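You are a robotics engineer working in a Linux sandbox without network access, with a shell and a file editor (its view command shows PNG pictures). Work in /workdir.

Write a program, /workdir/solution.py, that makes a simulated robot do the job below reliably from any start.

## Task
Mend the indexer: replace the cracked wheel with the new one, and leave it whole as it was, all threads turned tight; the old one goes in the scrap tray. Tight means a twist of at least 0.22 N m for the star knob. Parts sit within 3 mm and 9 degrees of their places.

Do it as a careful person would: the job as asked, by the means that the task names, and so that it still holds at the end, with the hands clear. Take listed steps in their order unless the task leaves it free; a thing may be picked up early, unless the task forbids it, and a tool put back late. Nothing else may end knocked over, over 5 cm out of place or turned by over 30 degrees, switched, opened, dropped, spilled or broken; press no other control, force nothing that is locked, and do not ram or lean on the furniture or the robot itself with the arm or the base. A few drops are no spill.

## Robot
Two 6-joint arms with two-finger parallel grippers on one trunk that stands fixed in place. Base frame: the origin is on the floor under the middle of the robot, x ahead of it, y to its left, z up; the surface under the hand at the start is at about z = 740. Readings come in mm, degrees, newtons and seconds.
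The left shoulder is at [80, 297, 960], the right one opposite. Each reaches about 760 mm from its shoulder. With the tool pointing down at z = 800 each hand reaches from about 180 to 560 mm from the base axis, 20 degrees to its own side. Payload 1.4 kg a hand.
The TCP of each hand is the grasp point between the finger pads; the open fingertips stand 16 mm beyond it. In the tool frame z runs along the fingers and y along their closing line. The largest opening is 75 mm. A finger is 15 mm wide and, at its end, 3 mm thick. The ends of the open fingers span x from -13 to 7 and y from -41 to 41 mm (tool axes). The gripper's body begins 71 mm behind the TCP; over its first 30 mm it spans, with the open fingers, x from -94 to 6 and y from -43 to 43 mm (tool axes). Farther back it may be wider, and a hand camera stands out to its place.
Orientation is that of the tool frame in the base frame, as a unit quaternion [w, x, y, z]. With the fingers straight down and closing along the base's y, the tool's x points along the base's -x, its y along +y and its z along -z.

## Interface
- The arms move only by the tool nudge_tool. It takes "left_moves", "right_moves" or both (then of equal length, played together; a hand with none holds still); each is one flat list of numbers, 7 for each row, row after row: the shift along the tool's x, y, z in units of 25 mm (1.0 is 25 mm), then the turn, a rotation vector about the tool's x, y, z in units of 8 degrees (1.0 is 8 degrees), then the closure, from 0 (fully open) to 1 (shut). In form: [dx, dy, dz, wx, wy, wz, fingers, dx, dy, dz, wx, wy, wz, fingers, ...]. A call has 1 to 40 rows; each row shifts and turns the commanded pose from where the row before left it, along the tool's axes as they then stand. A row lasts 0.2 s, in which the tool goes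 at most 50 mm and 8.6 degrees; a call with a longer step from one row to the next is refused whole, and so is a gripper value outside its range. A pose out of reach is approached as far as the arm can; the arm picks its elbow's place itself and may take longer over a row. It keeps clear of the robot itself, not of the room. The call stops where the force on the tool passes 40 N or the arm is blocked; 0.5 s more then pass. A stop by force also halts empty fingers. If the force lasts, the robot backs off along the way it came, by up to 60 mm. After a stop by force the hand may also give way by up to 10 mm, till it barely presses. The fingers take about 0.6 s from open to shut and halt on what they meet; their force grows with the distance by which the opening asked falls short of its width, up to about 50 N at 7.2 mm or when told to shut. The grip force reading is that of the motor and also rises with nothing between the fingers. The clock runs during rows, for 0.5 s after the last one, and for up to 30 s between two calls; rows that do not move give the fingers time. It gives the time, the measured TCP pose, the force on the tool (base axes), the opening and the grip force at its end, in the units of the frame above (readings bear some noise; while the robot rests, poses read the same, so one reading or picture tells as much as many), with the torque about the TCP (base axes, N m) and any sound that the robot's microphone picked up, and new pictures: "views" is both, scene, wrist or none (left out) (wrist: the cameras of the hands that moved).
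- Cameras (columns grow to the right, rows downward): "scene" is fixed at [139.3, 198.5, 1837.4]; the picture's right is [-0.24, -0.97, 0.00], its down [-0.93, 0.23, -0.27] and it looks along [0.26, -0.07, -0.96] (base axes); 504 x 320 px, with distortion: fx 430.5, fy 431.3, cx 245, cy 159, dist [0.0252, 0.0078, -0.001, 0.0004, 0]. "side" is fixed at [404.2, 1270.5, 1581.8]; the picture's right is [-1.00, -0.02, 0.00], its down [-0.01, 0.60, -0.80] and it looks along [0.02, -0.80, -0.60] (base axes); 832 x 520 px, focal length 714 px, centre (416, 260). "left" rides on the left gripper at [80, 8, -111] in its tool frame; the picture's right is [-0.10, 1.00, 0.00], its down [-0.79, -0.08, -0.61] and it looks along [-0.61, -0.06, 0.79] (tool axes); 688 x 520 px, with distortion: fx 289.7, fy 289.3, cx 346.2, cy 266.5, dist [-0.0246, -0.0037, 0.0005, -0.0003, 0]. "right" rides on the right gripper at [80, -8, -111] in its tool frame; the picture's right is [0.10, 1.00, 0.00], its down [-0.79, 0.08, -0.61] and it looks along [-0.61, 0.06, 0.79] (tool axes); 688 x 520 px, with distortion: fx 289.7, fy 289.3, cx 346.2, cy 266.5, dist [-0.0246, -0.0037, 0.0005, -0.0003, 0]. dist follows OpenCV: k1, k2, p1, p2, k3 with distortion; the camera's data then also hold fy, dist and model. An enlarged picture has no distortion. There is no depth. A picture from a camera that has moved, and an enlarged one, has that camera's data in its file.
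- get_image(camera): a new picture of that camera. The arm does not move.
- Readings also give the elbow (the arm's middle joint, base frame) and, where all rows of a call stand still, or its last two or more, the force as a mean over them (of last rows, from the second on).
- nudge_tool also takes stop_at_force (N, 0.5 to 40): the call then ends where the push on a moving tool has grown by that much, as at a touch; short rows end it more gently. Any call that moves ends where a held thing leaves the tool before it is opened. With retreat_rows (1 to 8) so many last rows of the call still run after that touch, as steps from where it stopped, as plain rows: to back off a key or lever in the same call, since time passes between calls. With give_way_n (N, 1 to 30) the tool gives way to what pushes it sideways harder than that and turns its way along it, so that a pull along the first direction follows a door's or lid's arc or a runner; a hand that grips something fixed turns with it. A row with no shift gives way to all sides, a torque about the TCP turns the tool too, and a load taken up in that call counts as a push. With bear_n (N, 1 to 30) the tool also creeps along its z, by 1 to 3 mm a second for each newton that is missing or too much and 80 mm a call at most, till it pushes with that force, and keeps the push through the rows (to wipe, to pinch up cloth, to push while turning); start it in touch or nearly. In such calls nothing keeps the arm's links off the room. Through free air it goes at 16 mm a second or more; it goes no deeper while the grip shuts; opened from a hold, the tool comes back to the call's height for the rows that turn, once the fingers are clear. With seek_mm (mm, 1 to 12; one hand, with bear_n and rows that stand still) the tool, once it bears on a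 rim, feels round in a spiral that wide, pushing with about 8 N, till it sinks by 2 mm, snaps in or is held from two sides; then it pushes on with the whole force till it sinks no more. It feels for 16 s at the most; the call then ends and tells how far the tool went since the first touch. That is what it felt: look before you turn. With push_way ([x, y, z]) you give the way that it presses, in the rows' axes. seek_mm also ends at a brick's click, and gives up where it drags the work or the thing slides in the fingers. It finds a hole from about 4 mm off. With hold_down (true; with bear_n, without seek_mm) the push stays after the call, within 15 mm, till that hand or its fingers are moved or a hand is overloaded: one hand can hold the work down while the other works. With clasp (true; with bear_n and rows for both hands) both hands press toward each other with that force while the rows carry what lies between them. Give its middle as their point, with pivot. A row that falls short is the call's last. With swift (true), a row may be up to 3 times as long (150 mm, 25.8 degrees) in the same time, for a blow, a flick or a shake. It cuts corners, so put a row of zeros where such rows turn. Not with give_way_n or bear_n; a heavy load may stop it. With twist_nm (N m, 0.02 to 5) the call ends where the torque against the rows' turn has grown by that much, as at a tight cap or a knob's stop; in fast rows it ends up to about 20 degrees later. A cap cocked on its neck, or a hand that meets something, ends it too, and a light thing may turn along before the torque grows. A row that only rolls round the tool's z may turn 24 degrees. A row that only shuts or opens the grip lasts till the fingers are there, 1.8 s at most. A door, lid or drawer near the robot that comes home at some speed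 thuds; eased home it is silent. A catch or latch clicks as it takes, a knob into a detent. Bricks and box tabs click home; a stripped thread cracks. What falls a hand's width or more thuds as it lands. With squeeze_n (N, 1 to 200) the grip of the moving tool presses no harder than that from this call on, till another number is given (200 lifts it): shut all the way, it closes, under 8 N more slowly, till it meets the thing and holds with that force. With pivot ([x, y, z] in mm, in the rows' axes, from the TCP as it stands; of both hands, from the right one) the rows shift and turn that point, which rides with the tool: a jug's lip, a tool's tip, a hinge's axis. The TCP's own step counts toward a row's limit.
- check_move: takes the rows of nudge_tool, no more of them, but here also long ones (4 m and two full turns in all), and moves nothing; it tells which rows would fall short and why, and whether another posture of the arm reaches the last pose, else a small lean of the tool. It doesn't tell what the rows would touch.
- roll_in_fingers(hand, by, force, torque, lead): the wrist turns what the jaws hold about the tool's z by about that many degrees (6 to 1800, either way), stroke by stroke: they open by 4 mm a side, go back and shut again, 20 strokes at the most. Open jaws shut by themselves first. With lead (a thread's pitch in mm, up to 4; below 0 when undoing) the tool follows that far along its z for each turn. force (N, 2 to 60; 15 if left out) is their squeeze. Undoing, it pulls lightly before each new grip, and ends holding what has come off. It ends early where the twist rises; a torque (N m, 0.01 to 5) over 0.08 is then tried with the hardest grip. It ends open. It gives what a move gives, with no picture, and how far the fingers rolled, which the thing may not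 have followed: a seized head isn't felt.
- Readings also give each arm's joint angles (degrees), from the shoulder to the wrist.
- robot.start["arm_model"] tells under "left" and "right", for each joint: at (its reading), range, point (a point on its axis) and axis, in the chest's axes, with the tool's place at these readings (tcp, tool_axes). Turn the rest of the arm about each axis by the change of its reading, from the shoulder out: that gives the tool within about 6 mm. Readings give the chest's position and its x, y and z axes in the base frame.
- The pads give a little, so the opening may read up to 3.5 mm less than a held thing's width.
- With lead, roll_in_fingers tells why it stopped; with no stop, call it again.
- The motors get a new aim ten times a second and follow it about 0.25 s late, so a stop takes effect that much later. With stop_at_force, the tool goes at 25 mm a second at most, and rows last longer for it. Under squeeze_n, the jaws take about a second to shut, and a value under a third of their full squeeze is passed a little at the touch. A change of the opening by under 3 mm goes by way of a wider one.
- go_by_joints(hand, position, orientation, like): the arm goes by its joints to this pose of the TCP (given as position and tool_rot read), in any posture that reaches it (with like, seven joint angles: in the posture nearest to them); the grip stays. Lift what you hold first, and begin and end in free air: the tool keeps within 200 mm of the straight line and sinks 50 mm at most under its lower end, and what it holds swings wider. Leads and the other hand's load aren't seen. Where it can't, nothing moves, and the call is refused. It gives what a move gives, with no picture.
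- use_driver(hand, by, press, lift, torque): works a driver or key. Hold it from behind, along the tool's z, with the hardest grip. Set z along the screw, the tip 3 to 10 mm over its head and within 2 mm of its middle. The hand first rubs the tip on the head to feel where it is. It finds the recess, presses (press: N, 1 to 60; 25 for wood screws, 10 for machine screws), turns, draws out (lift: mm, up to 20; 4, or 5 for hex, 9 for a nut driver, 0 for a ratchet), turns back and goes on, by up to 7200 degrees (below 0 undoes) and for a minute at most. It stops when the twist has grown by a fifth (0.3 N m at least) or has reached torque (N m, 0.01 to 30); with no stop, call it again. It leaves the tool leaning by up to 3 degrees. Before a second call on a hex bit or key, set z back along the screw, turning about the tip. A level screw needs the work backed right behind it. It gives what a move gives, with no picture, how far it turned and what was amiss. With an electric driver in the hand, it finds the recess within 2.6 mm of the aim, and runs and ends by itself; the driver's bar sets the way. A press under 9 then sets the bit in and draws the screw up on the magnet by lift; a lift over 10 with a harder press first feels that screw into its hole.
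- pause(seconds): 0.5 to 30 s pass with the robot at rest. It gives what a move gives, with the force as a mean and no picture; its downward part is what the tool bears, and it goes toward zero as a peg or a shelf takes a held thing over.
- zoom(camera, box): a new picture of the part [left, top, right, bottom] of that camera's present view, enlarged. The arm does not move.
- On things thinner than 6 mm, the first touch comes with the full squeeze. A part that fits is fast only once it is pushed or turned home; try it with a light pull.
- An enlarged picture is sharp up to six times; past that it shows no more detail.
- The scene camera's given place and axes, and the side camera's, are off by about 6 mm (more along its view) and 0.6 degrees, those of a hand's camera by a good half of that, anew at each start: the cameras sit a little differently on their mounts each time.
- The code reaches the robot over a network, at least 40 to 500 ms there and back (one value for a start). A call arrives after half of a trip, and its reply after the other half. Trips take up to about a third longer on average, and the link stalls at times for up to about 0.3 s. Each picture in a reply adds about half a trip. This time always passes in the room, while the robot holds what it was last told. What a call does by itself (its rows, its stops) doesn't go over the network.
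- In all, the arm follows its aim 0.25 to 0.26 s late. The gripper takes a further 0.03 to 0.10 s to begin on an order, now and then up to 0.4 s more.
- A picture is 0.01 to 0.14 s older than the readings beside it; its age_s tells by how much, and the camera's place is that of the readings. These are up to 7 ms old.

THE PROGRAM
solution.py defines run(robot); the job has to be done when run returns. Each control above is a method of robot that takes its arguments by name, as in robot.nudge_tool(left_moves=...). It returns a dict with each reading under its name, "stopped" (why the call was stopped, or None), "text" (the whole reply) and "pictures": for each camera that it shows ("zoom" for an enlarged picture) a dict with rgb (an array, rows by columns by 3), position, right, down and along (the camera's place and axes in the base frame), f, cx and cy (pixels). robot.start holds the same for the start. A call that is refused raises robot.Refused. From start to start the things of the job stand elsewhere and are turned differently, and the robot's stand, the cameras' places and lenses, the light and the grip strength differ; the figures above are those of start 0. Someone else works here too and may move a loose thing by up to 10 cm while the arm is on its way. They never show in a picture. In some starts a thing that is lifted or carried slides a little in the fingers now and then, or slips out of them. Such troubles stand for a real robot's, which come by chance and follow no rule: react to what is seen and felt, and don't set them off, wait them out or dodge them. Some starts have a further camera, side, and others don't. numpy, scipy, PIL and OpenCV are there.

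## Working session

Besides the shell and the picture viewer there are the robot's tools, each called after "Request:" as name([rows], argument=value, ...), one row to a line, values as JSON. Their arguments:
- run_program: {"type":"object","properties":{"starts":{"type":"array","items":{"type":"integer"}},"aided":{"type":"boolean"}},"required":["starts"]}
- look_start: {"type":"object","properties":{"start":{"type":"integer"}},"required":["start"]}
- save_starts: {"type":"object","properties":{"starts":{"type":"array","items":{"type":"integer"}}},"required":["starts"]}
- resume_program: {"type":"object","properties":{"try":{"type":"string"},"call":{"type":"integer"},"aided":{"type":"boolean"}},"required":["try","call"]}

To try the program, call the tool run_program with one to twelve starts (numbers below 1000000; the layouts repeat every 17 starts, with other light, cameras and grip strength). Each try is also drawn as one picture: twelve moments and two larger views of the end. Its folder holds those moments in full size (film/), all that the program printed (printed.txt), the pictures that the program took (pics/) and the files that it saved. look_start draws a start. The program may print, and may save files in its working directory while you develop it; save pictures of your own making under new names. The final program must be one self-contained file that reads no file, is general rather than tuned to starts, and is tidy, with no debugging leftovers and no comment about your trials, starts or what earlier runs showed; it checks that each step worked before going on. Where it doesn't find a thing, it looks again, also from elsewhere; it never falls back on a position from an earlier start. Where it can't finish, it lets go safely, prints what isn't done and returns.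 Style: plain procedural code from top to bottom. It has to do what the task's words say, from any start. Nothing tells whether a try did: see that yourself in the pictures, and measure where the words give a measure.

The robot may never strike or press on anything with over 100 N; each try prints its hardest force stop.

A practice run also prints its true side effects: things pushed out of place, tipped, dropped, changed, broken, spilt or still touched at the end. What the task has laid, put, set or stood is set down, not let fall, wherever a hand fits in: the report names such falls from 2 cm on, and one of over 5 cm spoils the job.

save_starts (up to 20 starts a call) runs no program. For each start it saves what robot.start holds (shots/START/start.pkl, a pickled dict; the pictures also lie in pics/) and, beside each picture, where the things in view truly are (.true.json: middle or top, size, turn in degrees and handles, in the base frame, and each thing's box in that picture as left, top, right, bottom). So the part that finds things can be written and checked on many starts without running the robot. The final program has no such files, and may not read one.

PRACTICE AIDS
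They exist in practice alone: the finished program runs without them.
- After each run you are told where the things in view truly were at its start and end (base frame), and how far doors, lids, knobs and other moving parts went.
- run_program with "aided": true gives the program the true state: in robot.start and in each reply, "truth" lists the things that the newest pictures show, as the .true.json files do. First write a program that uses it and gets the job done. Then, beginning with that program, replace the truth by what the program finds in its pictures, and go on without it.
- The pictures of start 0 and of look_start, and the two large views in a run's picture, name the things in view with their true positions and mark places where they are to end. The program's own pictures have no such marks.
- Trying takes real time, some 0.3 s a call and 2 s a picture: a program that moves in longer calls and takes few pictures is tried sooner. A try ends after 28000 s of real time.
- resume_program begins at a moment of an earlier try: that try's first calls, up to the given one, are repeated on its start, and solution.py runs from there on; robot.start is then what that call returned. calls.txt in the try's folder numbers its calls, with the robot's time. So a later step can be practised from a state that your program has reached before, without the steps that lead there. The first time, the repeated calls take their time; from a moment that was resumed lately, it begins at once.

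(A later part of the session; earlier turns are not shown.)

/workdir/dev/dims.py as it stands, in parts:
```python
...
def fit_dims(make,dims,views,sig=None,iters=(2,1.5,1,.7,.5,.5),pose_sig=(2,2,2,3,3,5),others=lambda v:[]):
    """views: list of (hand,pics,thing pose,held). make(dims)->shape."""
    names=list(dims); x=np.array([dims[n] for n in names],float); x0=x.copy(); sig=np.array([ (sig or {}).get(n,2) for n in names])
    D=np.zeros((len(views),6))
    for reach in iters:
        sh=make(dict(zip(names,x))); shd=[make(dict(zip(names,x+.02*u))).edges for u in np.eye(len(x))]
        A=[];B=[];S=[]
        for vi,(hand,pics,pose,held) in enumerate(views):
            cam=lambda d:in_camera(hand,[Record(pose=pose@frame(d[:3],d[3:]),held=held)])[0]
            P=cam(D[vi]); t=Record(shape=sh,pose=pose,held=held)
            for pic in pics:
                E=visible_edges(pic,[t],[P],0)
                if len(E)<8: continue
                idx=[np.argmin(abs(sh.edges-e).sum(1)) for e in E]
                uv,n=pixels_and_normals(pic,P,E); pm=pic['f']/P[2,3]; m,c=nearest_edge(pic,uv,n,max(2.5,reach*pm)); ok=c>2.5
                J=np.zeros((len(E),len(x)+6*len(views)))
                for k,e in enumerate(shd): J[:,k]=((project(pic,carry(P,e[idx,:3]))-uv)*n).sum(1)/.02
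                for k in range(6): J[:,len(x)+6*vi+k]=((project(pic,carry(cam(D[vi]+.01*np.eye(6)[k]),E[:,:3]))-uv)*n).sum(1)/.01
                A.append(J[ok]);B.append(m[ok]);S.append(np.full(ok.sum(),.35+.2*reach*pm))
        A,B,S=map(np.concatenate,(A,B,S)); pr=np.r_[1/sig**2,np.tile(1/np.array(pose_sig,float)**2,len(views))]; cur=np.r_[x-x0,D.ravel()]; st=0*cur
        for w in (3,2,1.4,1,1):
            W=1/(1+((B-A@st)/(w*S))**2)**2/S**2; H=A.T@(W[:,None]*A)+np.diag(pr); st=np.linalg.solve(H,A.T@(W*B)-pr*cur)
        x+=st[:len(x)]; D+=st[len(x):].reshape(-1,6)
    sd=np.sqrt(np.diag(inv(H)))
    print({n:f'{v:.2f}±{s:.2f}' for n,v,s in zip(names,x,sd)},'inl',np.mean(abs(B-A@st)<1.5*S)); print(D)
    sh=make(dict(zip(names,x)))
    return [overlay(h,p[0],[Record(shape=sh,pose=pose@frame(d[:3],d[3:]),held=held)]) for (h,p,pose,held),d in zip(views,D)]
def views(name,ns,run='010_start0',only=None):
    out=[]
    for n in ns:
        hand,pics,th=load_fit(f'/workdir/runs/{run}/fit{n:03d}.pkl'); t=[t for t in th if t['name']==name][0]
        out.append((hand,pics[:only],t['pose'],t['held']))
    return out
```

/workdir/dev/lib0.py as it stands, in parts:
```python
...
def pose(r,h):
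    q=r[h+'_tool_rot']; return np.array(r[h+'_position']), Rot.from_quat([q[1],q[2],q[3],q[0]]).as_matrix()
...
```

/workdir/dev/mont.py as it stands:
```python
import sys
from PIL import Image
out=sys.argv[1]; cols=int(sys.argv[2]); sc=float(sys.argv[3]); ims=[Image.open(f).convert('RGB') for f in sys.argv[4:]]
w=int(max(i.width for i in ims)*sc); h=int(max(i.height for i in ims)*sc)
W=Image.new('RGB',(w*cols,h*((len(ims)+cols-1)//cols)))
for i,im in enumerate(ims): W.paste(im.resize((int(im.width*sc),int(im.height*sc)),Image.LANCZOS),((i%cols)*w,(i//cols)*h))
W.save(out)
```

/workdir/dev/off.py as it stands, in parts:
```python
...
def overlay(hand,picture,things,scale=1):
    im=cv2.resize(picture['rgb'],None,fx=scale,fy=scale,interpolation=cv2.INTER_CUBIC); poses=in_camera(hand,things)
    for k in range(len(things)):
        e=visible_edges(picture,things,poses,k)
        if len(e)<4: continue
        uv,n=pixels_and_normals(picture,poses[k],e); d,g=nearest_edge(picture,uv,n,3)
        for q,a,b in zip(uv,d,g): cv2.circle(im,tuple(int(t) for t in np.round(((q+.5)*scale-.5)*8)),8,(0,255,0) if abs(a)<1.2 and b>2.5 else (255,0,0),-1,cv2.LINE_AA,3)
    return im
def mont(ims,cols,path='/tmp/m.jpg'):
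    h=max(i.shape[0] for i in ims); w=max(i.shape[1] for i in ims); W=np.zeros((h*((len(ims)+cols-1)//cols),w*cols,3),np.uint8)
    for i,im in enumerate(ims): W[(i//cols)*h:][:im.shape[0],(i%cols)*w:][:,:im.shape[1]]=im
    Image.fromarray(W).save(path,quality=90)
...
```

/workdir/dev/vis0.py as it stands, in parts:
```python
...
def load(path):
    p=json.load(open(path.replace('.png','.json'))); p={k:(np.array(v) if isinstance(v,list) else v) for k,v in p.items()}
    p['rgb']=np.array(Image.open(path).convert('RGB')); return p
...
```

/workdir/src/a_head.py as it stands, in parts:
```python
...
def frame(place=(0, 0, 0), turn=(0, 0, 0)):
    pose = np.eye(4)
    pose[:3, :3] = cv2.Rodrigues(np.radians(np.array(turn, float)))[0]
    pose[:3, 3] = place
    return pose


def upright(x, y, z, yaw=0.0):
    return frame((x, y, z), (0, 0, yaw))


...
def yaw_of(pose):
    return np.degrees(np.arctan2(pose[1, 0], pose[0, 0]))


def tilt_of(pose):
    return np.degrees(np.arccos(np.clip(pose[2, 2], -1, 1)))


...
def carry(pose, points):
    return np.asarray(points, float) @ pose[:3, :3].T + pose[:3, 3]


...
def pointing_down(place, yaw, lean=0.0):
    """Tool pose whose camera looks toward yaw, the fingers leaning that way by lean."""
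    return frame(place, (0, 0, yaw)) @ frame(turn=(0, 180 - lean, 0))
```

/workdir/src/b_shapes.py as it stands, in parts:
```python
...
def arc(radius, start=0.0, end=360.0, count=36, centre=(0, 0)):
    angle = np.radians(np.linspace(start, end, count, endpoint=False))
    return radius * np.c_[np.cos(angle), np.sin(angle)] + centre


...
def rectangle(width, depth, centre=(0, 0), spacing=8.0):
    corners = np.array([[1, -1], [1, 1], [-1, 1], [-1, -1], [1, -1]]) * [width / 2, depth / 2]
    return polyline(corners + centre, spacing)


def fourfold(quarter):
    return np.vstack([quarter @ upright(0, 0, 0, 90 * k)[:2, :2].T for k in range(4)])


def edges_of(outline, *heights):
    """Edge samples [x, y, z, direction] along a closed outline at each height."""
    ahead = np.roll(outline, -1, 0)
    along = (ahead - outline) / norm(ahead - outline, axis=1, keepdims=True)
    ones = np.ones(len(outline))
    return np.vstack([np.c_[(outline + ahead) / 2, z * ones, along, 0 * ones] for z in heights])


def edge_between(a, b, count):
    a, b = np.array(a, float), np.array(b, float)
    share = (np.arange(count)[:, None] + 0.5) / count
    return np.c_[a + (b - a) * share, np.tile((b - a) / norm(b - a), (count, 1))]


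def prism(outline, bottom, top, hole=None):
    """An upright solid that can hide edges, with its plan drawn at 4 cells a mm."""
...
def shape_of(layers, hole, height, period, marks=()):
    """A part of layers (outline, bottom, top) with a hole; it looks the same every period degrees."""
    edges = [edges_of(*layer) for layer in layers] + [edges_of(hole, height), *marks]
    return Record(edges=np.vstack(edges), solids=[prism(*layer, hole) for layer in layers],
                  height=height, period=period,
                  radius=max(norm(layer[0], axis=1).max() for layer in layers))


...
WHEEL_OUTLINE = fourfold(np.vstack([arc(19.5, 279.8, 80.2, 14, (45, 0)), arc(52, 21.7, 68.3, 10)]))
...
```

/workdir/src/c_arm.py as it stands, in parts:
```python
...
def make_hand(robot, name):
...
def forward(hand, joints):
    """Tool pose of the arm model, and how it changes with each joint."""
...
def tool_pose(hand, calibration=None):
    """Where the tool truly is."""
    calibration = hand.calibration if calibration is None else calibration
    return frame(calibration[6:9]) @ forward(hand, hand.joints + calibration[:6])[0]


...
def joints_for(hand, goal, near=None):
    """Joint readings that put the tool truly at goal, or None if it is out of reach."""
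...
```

View /tmp/m.jpg

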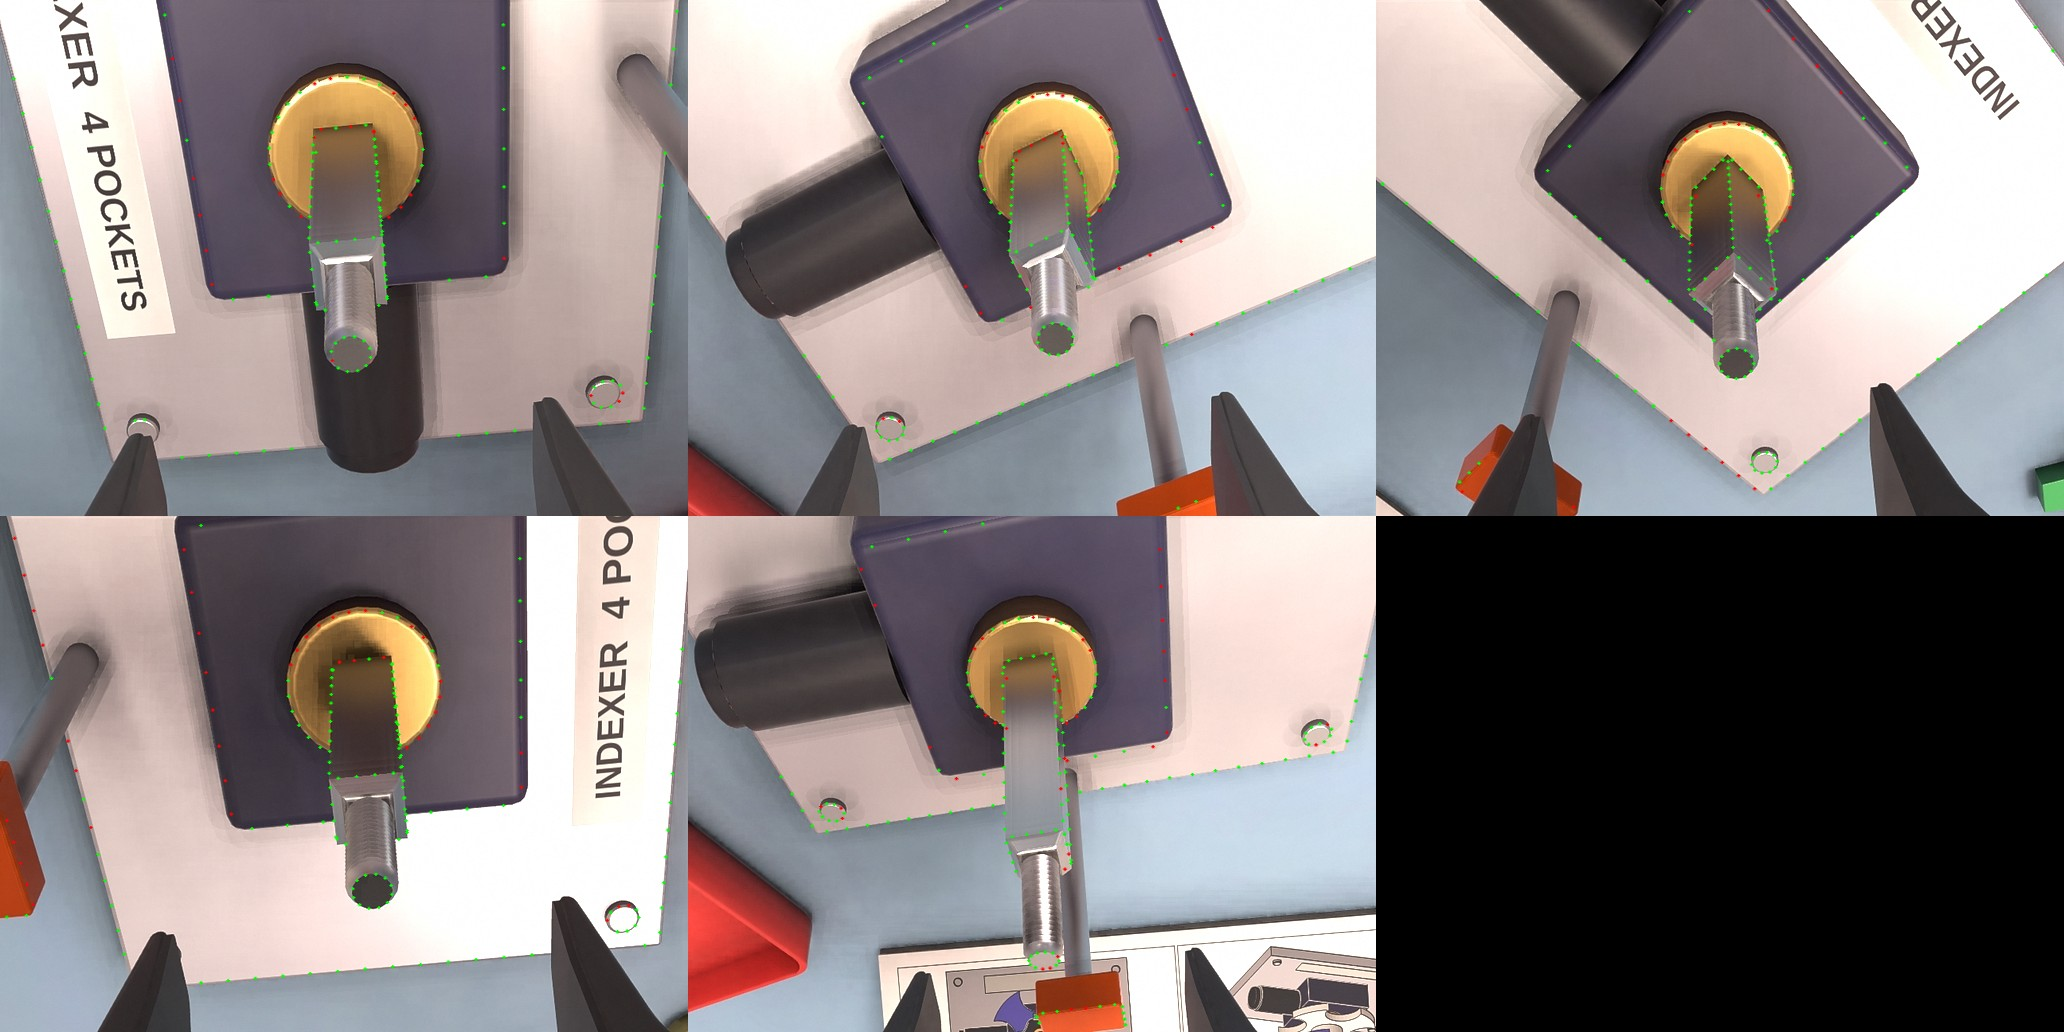

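```bash
cd /workdir; python3 - <<'E'
s=open('dev/dims.py').read()
s=s.replace("""        sh=make(dict(zip(names,x))); shd=[make(dict(zip(names,x+.02*u))).edges for u in np.eye(len(x))]
""","").replace("""            cam=lambda d:""","""            sh=make(dict(zip(names,x)),vi); shd=[make(dict(zip(names,x+.02*u)),vi).edges for u in np.eye(len(x))]
            cam=lambda d:""").replace("""    sh=make(dict(zip(names,x)))
    return [overlay(h,p[0],[Record(shape=sh,pose=pose@frame(d[:3],d[3:]),held=held)]) for (h,p,pose,held),d in zip(views,D)]""","""    return [overlay(h,p[0],[Record(shape=make(dict(zip(names,x)),vi),pose=pose@frame(d[:3],d[3:]),held=held)]) for vi,((h,p,pose,held),d) in enumerate(zip(views,D))]""")
open('dev/dims.py','w').write(s)
E
cat > /tmp/d3.py <<'E'
exec(open('/workdir/dev/dims.py').read())
NS=[2,3,7,11,15,19,23,27,29]; LEFT=[6,6,5,4,3,2,1,0,0]
def up(sh,z,yaw=0):
    E=sh.edges.copy(); R=upright(0,0,z,yaw); E[:,:3]=carry(R,E[:,:3]); E[:,3:]=E[:,3:]@R[:3,:3].T
    return E,[Record(**{**vars(s),'bottom':s.bottom+z,'top':s.top+z}) for s in sh.solids]
def base(d,vi):
    s=6.03
    E=[edges_of(rectangle(190,150),12),edges_of(rectangle(24,14,(0,66),4),110),*[edges_of(arc(4.5,count=10,centre=(x,y)),14.5) for x in(-84,84) for y in(-64,64)]]
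    E+=[edge_between((x*s,y*s,52),(x*s,y*s,106),12) for x in(-1,1) for y in(-1,1)]
    E+=[edges_of(rectangle(12,12,spacing=3)*s/6,50,106),edges_of(arc(3,count=12),133)]
    sol=[prism(rectangle(190,150),0,12),prism(rectangle(66,66),12,43),prism(rectangle(66,30,(58,0)),14,44),prism(rectangle(24,14,(0,66)),98,110),prism(arc(4,centre=(0,66)),12,98),prism(rectangle(12,12),46,106),prism(arc(4),106,132)]
    SQ=rectangle(13,13,spacing=3)/13
    W=shape_of([(WHEEL_OUTLINE*d['ws']/52,0,d['t']),(arc(d['hub']),d['t'],d['top'])],SQ*12.7,19,90)
    c,w0,w1,L=14.9,7,6.4,d['L']; x0=np.sqrt(c*c-w0*w0); a=np.degrees(np.arcsin(w0/c))
    q=np.vstack([np.linspace((x0,-w0),(L,-w1),3,endpoint=False),np.linspace((L,-w1),(L,w1),4,endpoint=False),np.linspace((L,w1),(x0,w0),3,endpoint=False),arc(c,a,90-a,3)])
    C=shape_of([(fourfold(q)*d['cs']/24,0,d['ct'])],SQ*d['ch'],10,90)
    S=shape_of([(arc(d['sr']),d['s0'],d['s1'])],arc(d['sh'],count=24),12,0)
    A=shape_of([(arc(d['ar']),d['a0'],d['a1'])],arc(d['ah'],count=18),8,0)
    ang=np.arange(48)*7.5; r=d['kr']+1.19*np.cos(np.radians(6*ang-90))
    K=shape_of([(arc(1,count=48)*r[:,None],d['k0'],d['k1'])],arc(d['kh'],count=18),d['kt'],60,[edges_of(arc(d['ki'],count=24),d['kt'])])
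    for sh,z in [(W,50),(S,69),(W,81),(C,100),(A,110),(K,118)][:LEFT[vi]]:
        e,so=up(sh,z); E.append(e); sol+=so
    return Record(edges=np.vstack(E),solids=sol)
ims=fit_dims(base,dict(ws=52,t=7.3,hub=16.9,top=18.4,L=24,cs=24,ct=10,ch=13,sr=14.5,s0=0.3,s1=11.5,sh=10,ar=16,a0=.3,a1=7.5,ah=5.4,kr=19.8,k0=4.5,k1=17.5,kh=4.95,ki=8.6,kt=19),views('base',NS),sig=dict(L=.01),iters=(4,3,2,1.2,.7,.5,.5))
mont(ims[1:7],3)
E
time python3 /tmp/d3.py
```

```text
{'ws': '52.30±0.02', 't': '7.00±0.04', 'hub': '16.98±0.02', 'top': '18.03±0.06', 'L': '24.00±0.01', 'cs': '24.20±0.03', 'ct': '9.45±0.05', 'ch': '13.34±0.11', 'sr': '14.60±0.03', 's0': '-0.21±0.18', 's1': '11.21±0.10', 'sh': '9.93±0.05', 'ar': '16.11±0.03', 'a0': '0.18±0.13', 'a1': '7.27±0.07', 'ah': '3.97±0.06', 'kr': '19.96±0.06', 'k0': '1.14±0.32', 'k1': '19.34±0.18', 'kh': '4.59±0.05', 'ki': '8.60±2.00', 'kt': '18.78±0.16'} inl 0.8215875370919882
[[ 0.03  0.13 -0.53  0.14  0.13 -0.03]
 [ 0.36 -0.2  -0.09 -0.02 -0.05 -0.33]
 [-0.01 -0.14 -0.42 -0.13  0.28  0.07]
 [-0.06 -0.05 -0.37  0.03  0.29  0.12]
 [-0.   -0.02 -0.4  -0.06  0.18  0.15]
 [ 0.02 -0.02 -0.16  0.04  0.   -0.03]
 [ 0.02 -0.27 -0.25 -0.01 -0.1   0.01]
 [ 0.03  0.05 -0.24 -0.   -0.05 -0.08]
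 [-3.51  0.01 -0.21  0.45  0.33 -0.12]]
real	0m17.219s
user	0m17.352s
sys	0m0.208s
```

View /tmp/m.jpg

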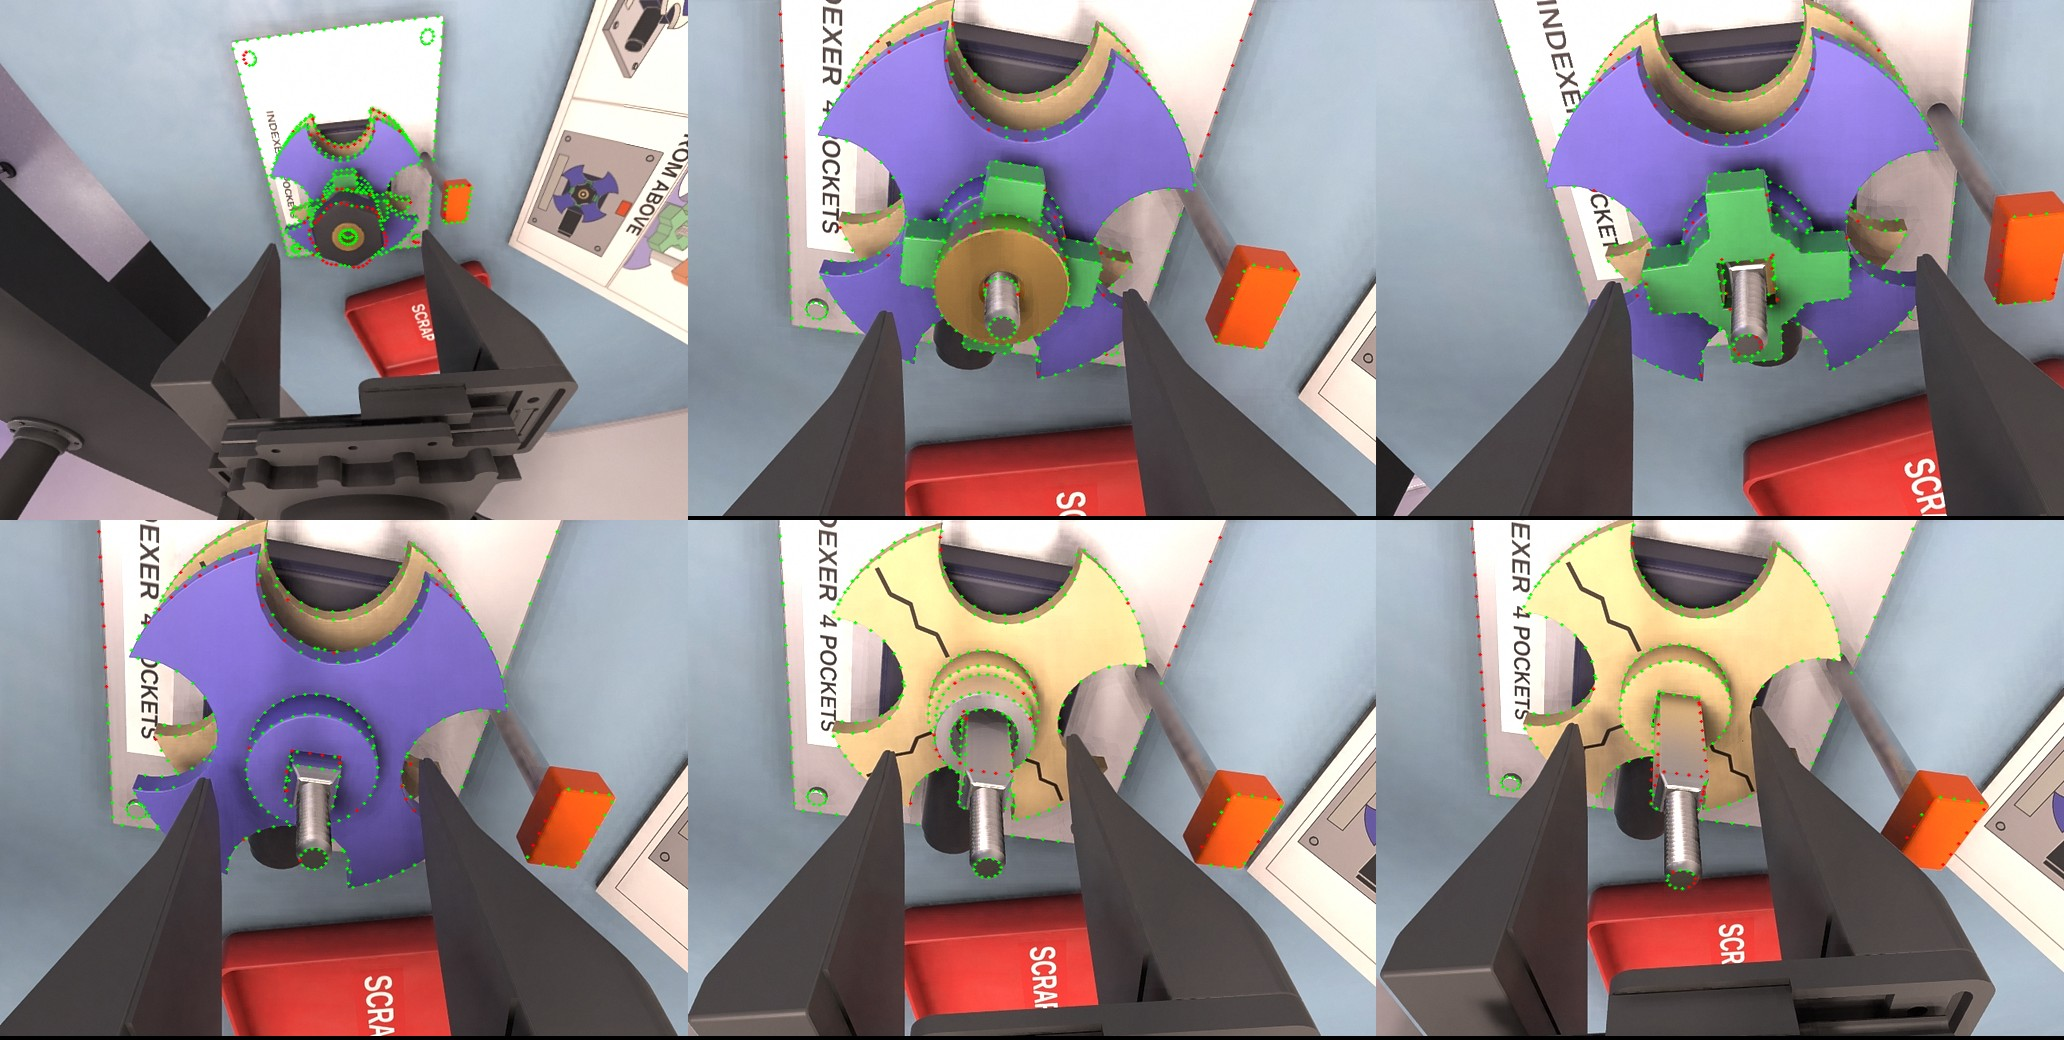

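```bash
cd /workdir; python3 - <<'E'
import json,glob,pickle,numpy as np
for s in range(17):
    T={}
    for f in glob.glob(f'shots/{s}/pics/*.true.json'):
        for t in json.load(open(f))['things']:
            if 'centre' in t: T[t['name']]=t
    d=pickle.load(open(f'shots/{s}/start.pkl','rb'))
    f=lambda n:(f"{T[n]['centre'][0]:.0f},{T[n]['centre'][1]:.0f},{T[n]['yaw']:.0f}" if n in T else '-')
    r=lambda n,y:(int(np.hypot(T[n]['centre'][0]-60,T[n]['centre'][1]-y)) if n in T else 0)
    print(s,'idx',f('indexer base'),r('indexer base',300),r('indexer base',-300),'| new',f('new wheel'),r('new wheel',300),'| sp',f('spares tray'),'| scrap',f('scrap tray'),r('scrap tray',300),r('scrap tray',-300),list(d['pictures']),set(T)-{'indexer base','new wheel','pocket wheel','timing cam','clamp washer','star knob','cracked wheel','scrap tray','spares tray','wheel spacer'})
E
python3 dev/mont.py /tmp/m.jpg 4 1 $(for s in 0 1 2 3 4 5 6 7 8 9 10 11 12 13 14 15; do ls shots/$s/pics/*scene.png; done)
```

```text
0 idx 424,162,-104 389 588 | new 401,530,-135 411 | sp 426,502,-100 | scrap 449,-80,-88 543 446 ['scene', 'right', 'left', 'side'] set()
1 idx 349,62,-91 374 463 | new 366,245,39 310 | sp 368,413,-82 | scrap 399,-201,-87 604 353 ['scene', 'right', 'left', 'side'] set()
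2 idx 361,176,-61 325 563 | new 400,571,19 434 | sp 400,550,-121 | scrap 387,-55,-95 482 408 ['scene', 'right', 'left', 'side'] {'indexer leaflet'}
3 idx 459,99,-127 446 564 | new 515,463,-54 483 | sp 539,470,-81 | scrap 467,-145,-86 603 435 ['scene', 'right', 'left', 'side'] set()
4 idx 416,225,-105 363 634 | new 386,460,32 363 | sp 380,487,-61 | scrap 358,-46,-97 456 391 ['scene', 'right', 'left', 'side'] set()
5 idx 336,207,-62 291 577 | new 418,411,-136 374 | sp 407,429,-92 | scrap 396,-123,-57 540 379 ['scene', 'right', 'left', 'side'] set()
6 idx 373,224,-75 322 610 | new 385,447,80 356 | sp 387,474,-107 | scrap 336,-22,-89 424 391 ['scene', 'right', 'left', 'side'] set()
7 idx 382,173,-67 346 572 | new 513,410,-85 466 | sp 505,409,-85 | scrap 453,-140,-83 589 424 ['scene', 'right', 'left', 'side'] set()
8 idx 481,111,-124 461 588 | new 571,470,-77 538 | sp 572,478,-55 | scrap 550,-134,-73 654 517 ['scene', 'right', 'left', 'side'] set()
9 idx 310,81,-41 332 455 | new 418,410,-78 374 | sp 410,408,-78 | scrap 361,-150,-98 541 336 ['scene', 'right', 'left', 'side'] set()
10 idx 458,163,-143 420 610 | new 524,526,-162 516 | sp 547,512,-73 | scrap 499,-98,-120 592 483 ['scene', 'right', 'left', 'side'] set()
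11 idx 426,139,-90 399 571 | new 557,444,-108 517 | sp 536,477,-113 | scrap 506,-186,-91 659 460 ['scene', 'right', 'left', 'side'] set()
12 idx 426,52,-45 442 507 | new 402,329,158 343 | sp 428,309,-80 | scrap 407,-219,-105 624 356 ['scene', 'right', 'left', 'side'] {'indexer leaflet'}
13 idx 358,26,-141 404 441 | new 351,265,15 293 | sp 384,263,-78 | scrap 406,-250,-79 649 349 ['scene', 'right', 'left', 'side'] {'indexer leaflet'}
14 idx 402,105,-53 393 530 | new 381,442,23 351 | sp 389,421,-118 | scrap 548,-239,-93 727 491 ['scene', 'right', 'left', 'side'] set()
15 idx 342,44,-41 380 444 | new 462,282,167 402 | sp 461,310,-102 | scrap 414,-280,-70 679 354 ['scene', 'right', 'left', 'side'] set()
16 idx 390,54,-122 411 483 | new 498,310,-52 438 | sp 510,331,-94 | scrap 475,-223,-57 667 422 ['scene', 'right', 'left', 'side'] set()
```

View /tmp/m.jpg

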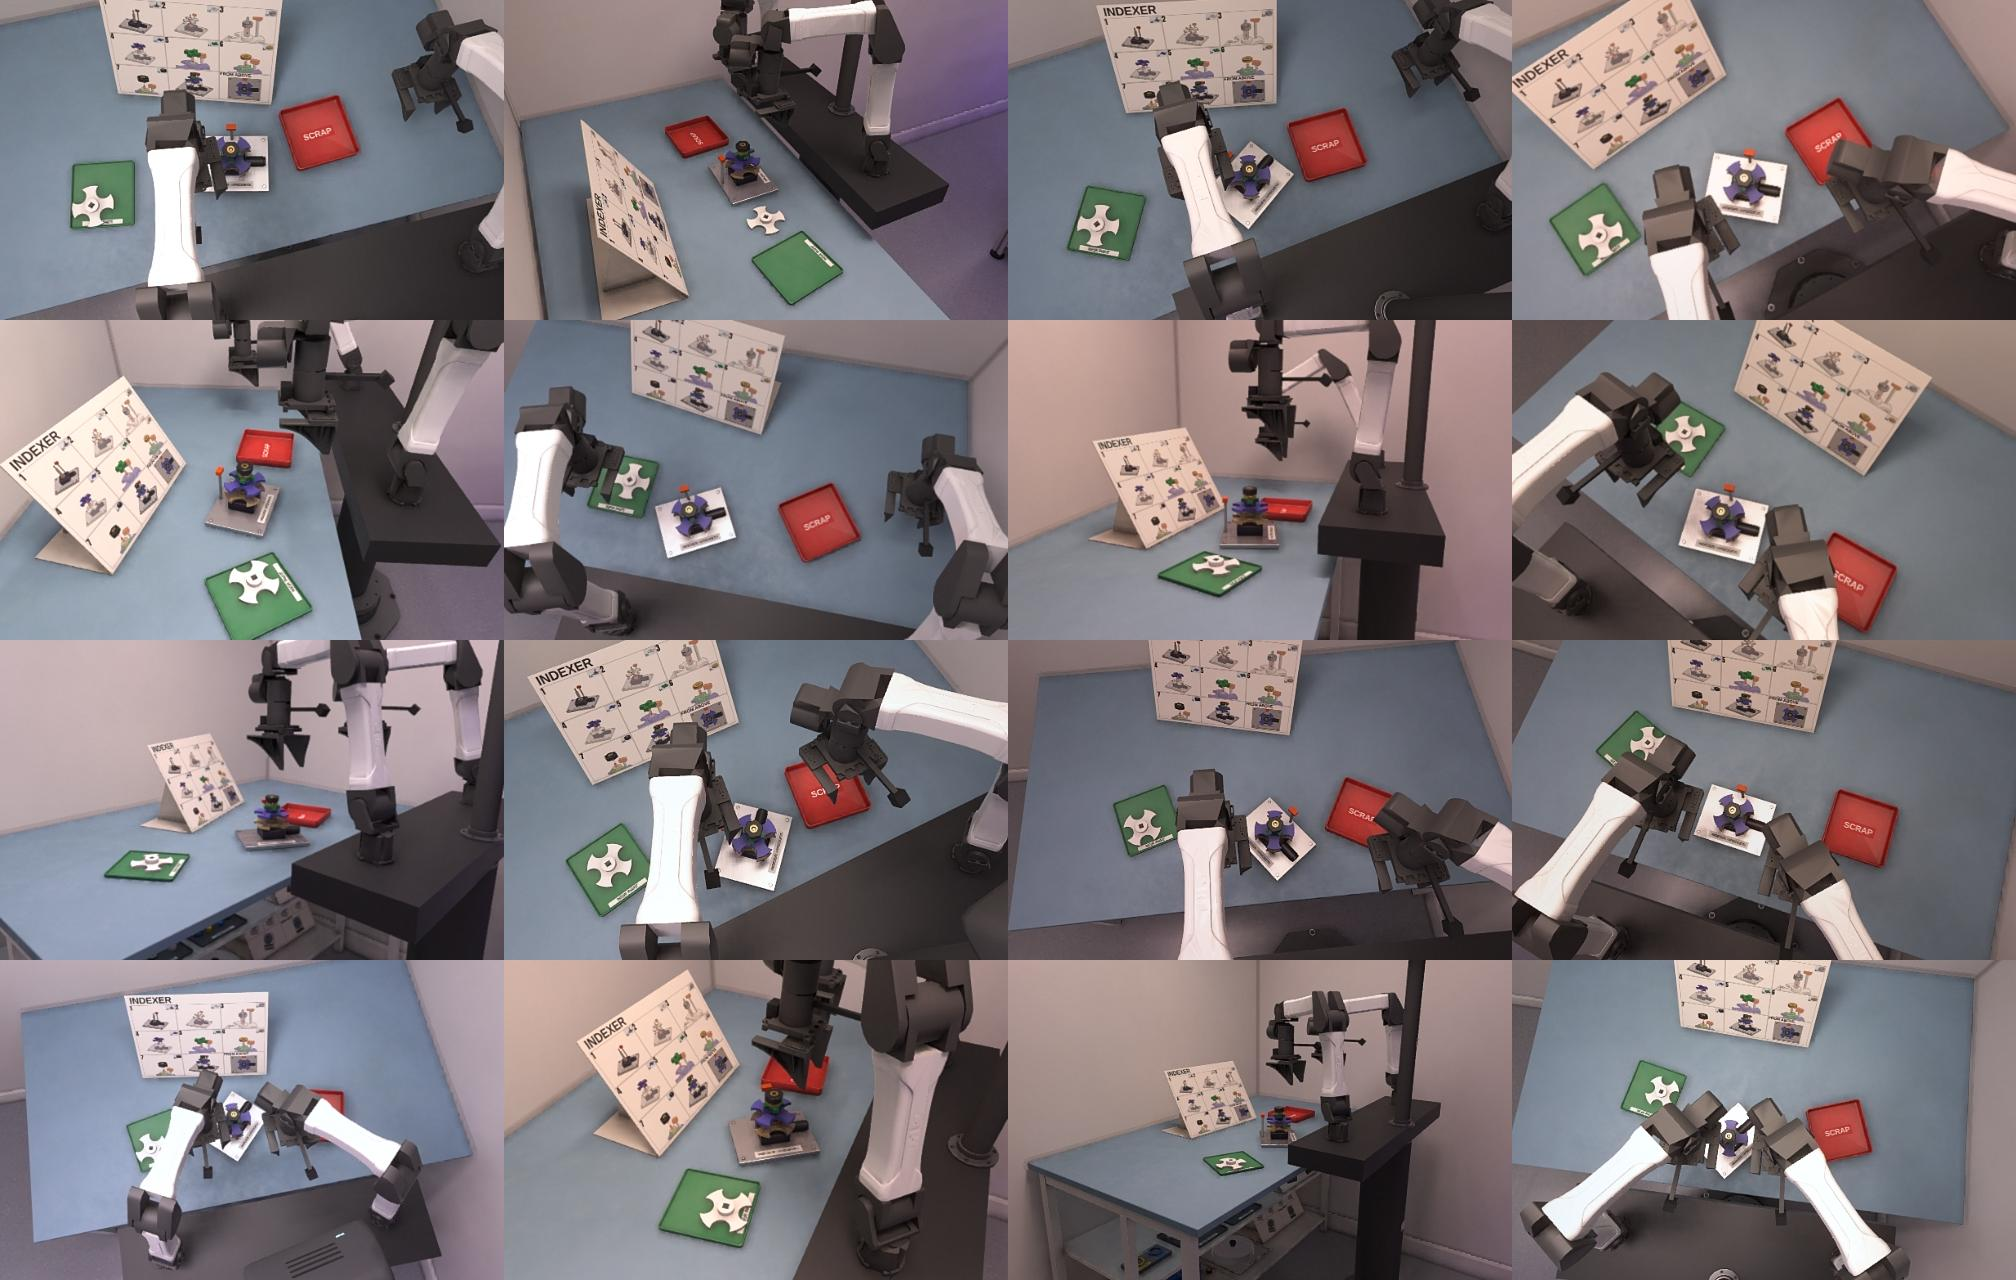

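```bash
cd /workdir; cat > /tmp/r.py <<'E'
exec(open('/workdir/dev/off.py').read())
for s in range(17):
    d=pickle.load(open(f'shots/{s}/start.pkl','rb')); R=Record(start=d); L=make_hand(R,'left'); H=make_hand(R,'right')
    print(s,tool_pose(L)[:3,3].round(),round(yaw_of(tool_pose(L)@frame(turn=(0,180,0)))),tool_pose(H)[:3,3].round(),round(yaw_of(tool_pose(H)@frame(turn=(0,180,0)))),L.points[0].round(),H.points[0].round(),L.gap)
print(L.limits, L.axes)
for z in (755,812,876,915,950,1000):
  print(z,[ (lean,rel,[r for r in range(100,700,5) if joints_for(L,pointing_down([60+r,300,z],rel,lean)) is not None][::max(1,len([r for r in range(100,700,5) if joints_for(L,pointing_down([60+r,300,z],rel,lean)) is not None])-1)]) for lean,rel in((0,0),(0,90),(8,0),(16,0),(24,0))])
for a,b in [((250,0,0),(480,0,0)),((250,-60,90),(480,40,-90)),((400,-30,100),(400,30,-100))]:
    P=lambda r,be,rel:pointing_down([60+r*np.cos(np.radians(be)),300+r*np.sin(np.radians(be)),915],be+rel)
    ja,jb=joints_for(L,P(*a)),joints_for(L,P(*b))
    if ja is None or jb is None: print('none'); continue
    print([ (forward(L,ja+(jb-ja)*t)[0][2,3].round(),tilt_of(forward(L,ja+(jb-ja)*t)[0]).round()) for t in np.linspace(0,1,5)])
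E
python3 /tmp/r.py | sed 's/np.float64//g'
```

```text
0 [ 300.  254. 1008.] 0 [ 398. -298.  884.] 1 [ 60. 300. 919.] [  60. -300.  919.] 75.0
1 [ 294.  157. 1008.] 0 [ 260.  -82. 1009.] 1 [ 60. 300. 919.] [  60. -300.  919.] 75.1
2 [ 309.  288. 1009.] 0 [ 398. -303.  884.] 0 [ 60. 300. 919.] [  60. -300.  919.] 74.9
3 [ 321.  231. 1009.] 0 [ 262.  -76. 1008.] 1 [ 60. 300. 919.] [  60. -300.  919.] 74.7
4 [ 256.  301. 1007.] -1 [ 397. -298.  884.] 1 [ 60. 300. 919.] [  60. -300.  919.] 75.0
5 [ 295.  394. 1009.] 0 [ 397. -305.  884.] 0 [ 60. 300. 919.] [  60. -300.  919.] 74.9
6 [ 259.  297. 1031.] 0 [ 397. -302.  884.] 1 [ 60. 300. 919.] [  60. -300.  919.] 74.9
7 [ 287.  307. 1008.] -1 [ 269.  -30. 1010.] 1 [ 60. 300. 919.] [  60. -300.  919.] 74.9
8 [ 325.  224. 1009.] 0 [ 260.  -78. 1009.] 0 [ 60. 300. 919.] [  60. -300.  919.] 74.9
9 [ 277.  189. 1008.] 0 [ 258.  -90. 1009.] 1 [ 60. 300. 919.] [  60. -300.  919.] 75.0
10 [ 326.  294. 1008.] 0 [ 265.  -58. 1009.] 1 [ 60. 300. 919.] [  60. -300.  919.] 74.9
11 [ 315.  237. 1009.] 0 [ 268.  -40. 1009.] 1 [ 60. 300. 919.] [  60. -300.  919.] 75.0
12 [ 302.  138. 1009.] 0 [ 262.  -77. 1009.] 1 [ 60. 300. 919.] [  60. -300.  919.] 75.1
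13 [ 257.   95. 1009.] 0 [ 301. -137. 1009.] 0 [ 60. 300. 919.] [  60. -300.  919.] 75.0
14 [ 290.  165. 1009.] 0 [ 255.  -98. 1008.] 1 [ 60. 300. 919.] [  60. -300.  919.] 75.2
15 [ 251.  101. 1009.] 0 [ 259.  -85. 1008.] 1 [ 60. 300. 919.] [  60. -300.  919.] 74.8
16 [ 298.  150. 1009.] 0 [ 254. -100. 1008.] 1 [ 60. 300. 919.] [  60. -300.  919.] 74.8
[[-148.  173.]
 [ -88.  118.]
 [   2.  175.]
 [ -88.   88.]
 [   2.  178.]
 [-118.  118.]] [[ 0.    0.   -1.  ]
 [ 0.47  0.88  0.  ]
 [ 0.47  0.88  0.  ]
 [ 0.47  0.88  0.  ]
 [ 0.88 -0.47  0.01]
 [-0.    0.    1.  ]]
755 [(0, 0, [100, 485]), (0, 90, [100, 530]), (8, 0, [100, 520]), (16, 0, [125, 555]), (24, 0, [165, 590])]
812 [(0, 0, [100, 480]), (0, 90, [100, 520]), (8, 0, [100, 515]), (16, 0, [100, 545]), (24, 0, [100, 580])]
876 [(0, 0, [100, 460]), (0, 90, [100, 505]), (8, 0, [100, 495]), (16, 0, [100, 530]), (24, 0, [100, 565])]
915 [(0, 0, [100, 440]), (0, 90, [100, 480]), (8, 0, [100, 480]), (16, 0, [100, 515]), (24, 0, [100, 550])]
950 [(0, 0, [100, 410]), (0, 90, [100, 455]), (8, 0, [100, 460]), (16, 0, [100, 500]), (24, 0, [100, 535])]
1000 [(0, 0, [100, 345]), (0, 90, [140, 385]), (8, 0, [100, 415]), (16, 0, [100, 470]), (24, 0, [100, 510])]
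none
[((915.0), (180.0)), ((936.0), (180.0)), ((942.0), (180.0)), ((935.0), (180.0)), ((915.0), (180.0))]
[((915.0), (180.0)), ((915.0), (180.0)), ((915.0), (180.0)), ((915.0), (180.0)), ((915.0), (180.0))]
```

```bash
cd /workdir; python3 - <<'E'
s=open('/tmp/d3.py').read()
s=s.replace("E=[edges_of(rectangle(190,150),12),edges_of(rectangle(24,14,(0,66),4),110),*[edges_of(arc(4.5,count=10,centre=(x,y)),14.5) for x in(-84,84) for y in(-64,64)]]",
"E=[edges_of(rectangle(190,150)*[d['px']/190,d['py']/150],d['pz']),edges_of(rectangle(24,14,(0,0),4)*[d['ox']/24,d['oy']/14]+[0,d['oc']],d['oz']),*[edges_of(arc(d['scr'],count=10,centre=(x*d['sx'],y*d['sy'])),d['sz']) for x in(-1,1) for y in(-1,1)]]")
s=s.replace("dict(ws=52,","dict(px=190,py=150,pz=12,ox=24,oy=14,oc=66,oz=110,scr=4.5,sx=84,sy=64,sz=14.5,ws=52,").replace("sig=dict(L=.01)","sig=dict(L=.01,ws=.01,t=.01)").replace("NS=[2,3,7,11,15,19,23,27,29]; LEFT=[6,6,5,4,3,2,1,0,0]","NS=[2,3,7,11,15,19,23,27,29,28,30,31]; LEFT=[6,6,5,4,3,2,1,0,0,0,0,0]")
open('/tmp/d4.py','w').write(s)
E
python3 /tmp/d4.py
```

```text
{'px': '188.70±0.07', 'py': '148.60±0.07', 'pz': '13.13±0.10', 'ox': '23.73±0.05', 'oy': '13.58±0.05', 'oc': '66.02±0.04', 'oz': '110.11±0.05', 'scr': '4.43±0.02', 'sx': '83.11±0.05', 'sy': '63.66±0.05', 'sz': '15.95±0.11', 'ws': '52.00±0.01', 't': '7.30±0.01', 'hub': '16.91±0.02', 'top': '18.24±0.06', 'L': '24.00±0.01', 'cs': '24.09±0.02', 'ct': '9.47±0.05', 'ch': '13.27±0.11', 'sr': '14.54±0.03', 's0': '0.07±0.18', 's1': '11.39±0.10', 'sh': '9.86±0.04', 'ar': '16.04±0.03', 'a0': '0.18±0.13', 'a1': '7.24±0.07', 'ah': '3.95±0.06', 'kr': '19.86±0.06', 'k0': '1.06±0.32', 'k1': '19.22±0.18', 'kh': '4.56±0.05', 'ki': '8.60±2.00', 'kt': '18.58±0.16'} inl 0.8488740881699969
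[[-0.53  0.17  0.52  0.15  0.19 -0.02]
 [-0.16 -0.18  0.7  -0.02  0.02 -0.33]
 [-0.51 -0.27  0.19 -0.16  0.35  0.02]
 [-0.53 -0.05  0.24  0.01  0.32  0.14]
 [-0.48 -0.16  0.08 -0.11  0.22  0.09]
 [-0.44 -0.17  0.2  -0.01  0.09 -0.05]
 [-0.51 -0.37  0.21 -0.05 -0.    0.02]
 [-0.53  0.04  0.64 -0.02  0.01 -0.06]
 [-3.08 -0.5   0.58  0.32  0.27 -0.11]
 [-2.84 -0.35  0.99  0.23  0.12 -0.28]
 [-2.83 -0.43  0.6   0.09  0.39 -0.02]
 [ 0.15 -1.14  0.6  -0.03  0.11  0.24]]
```

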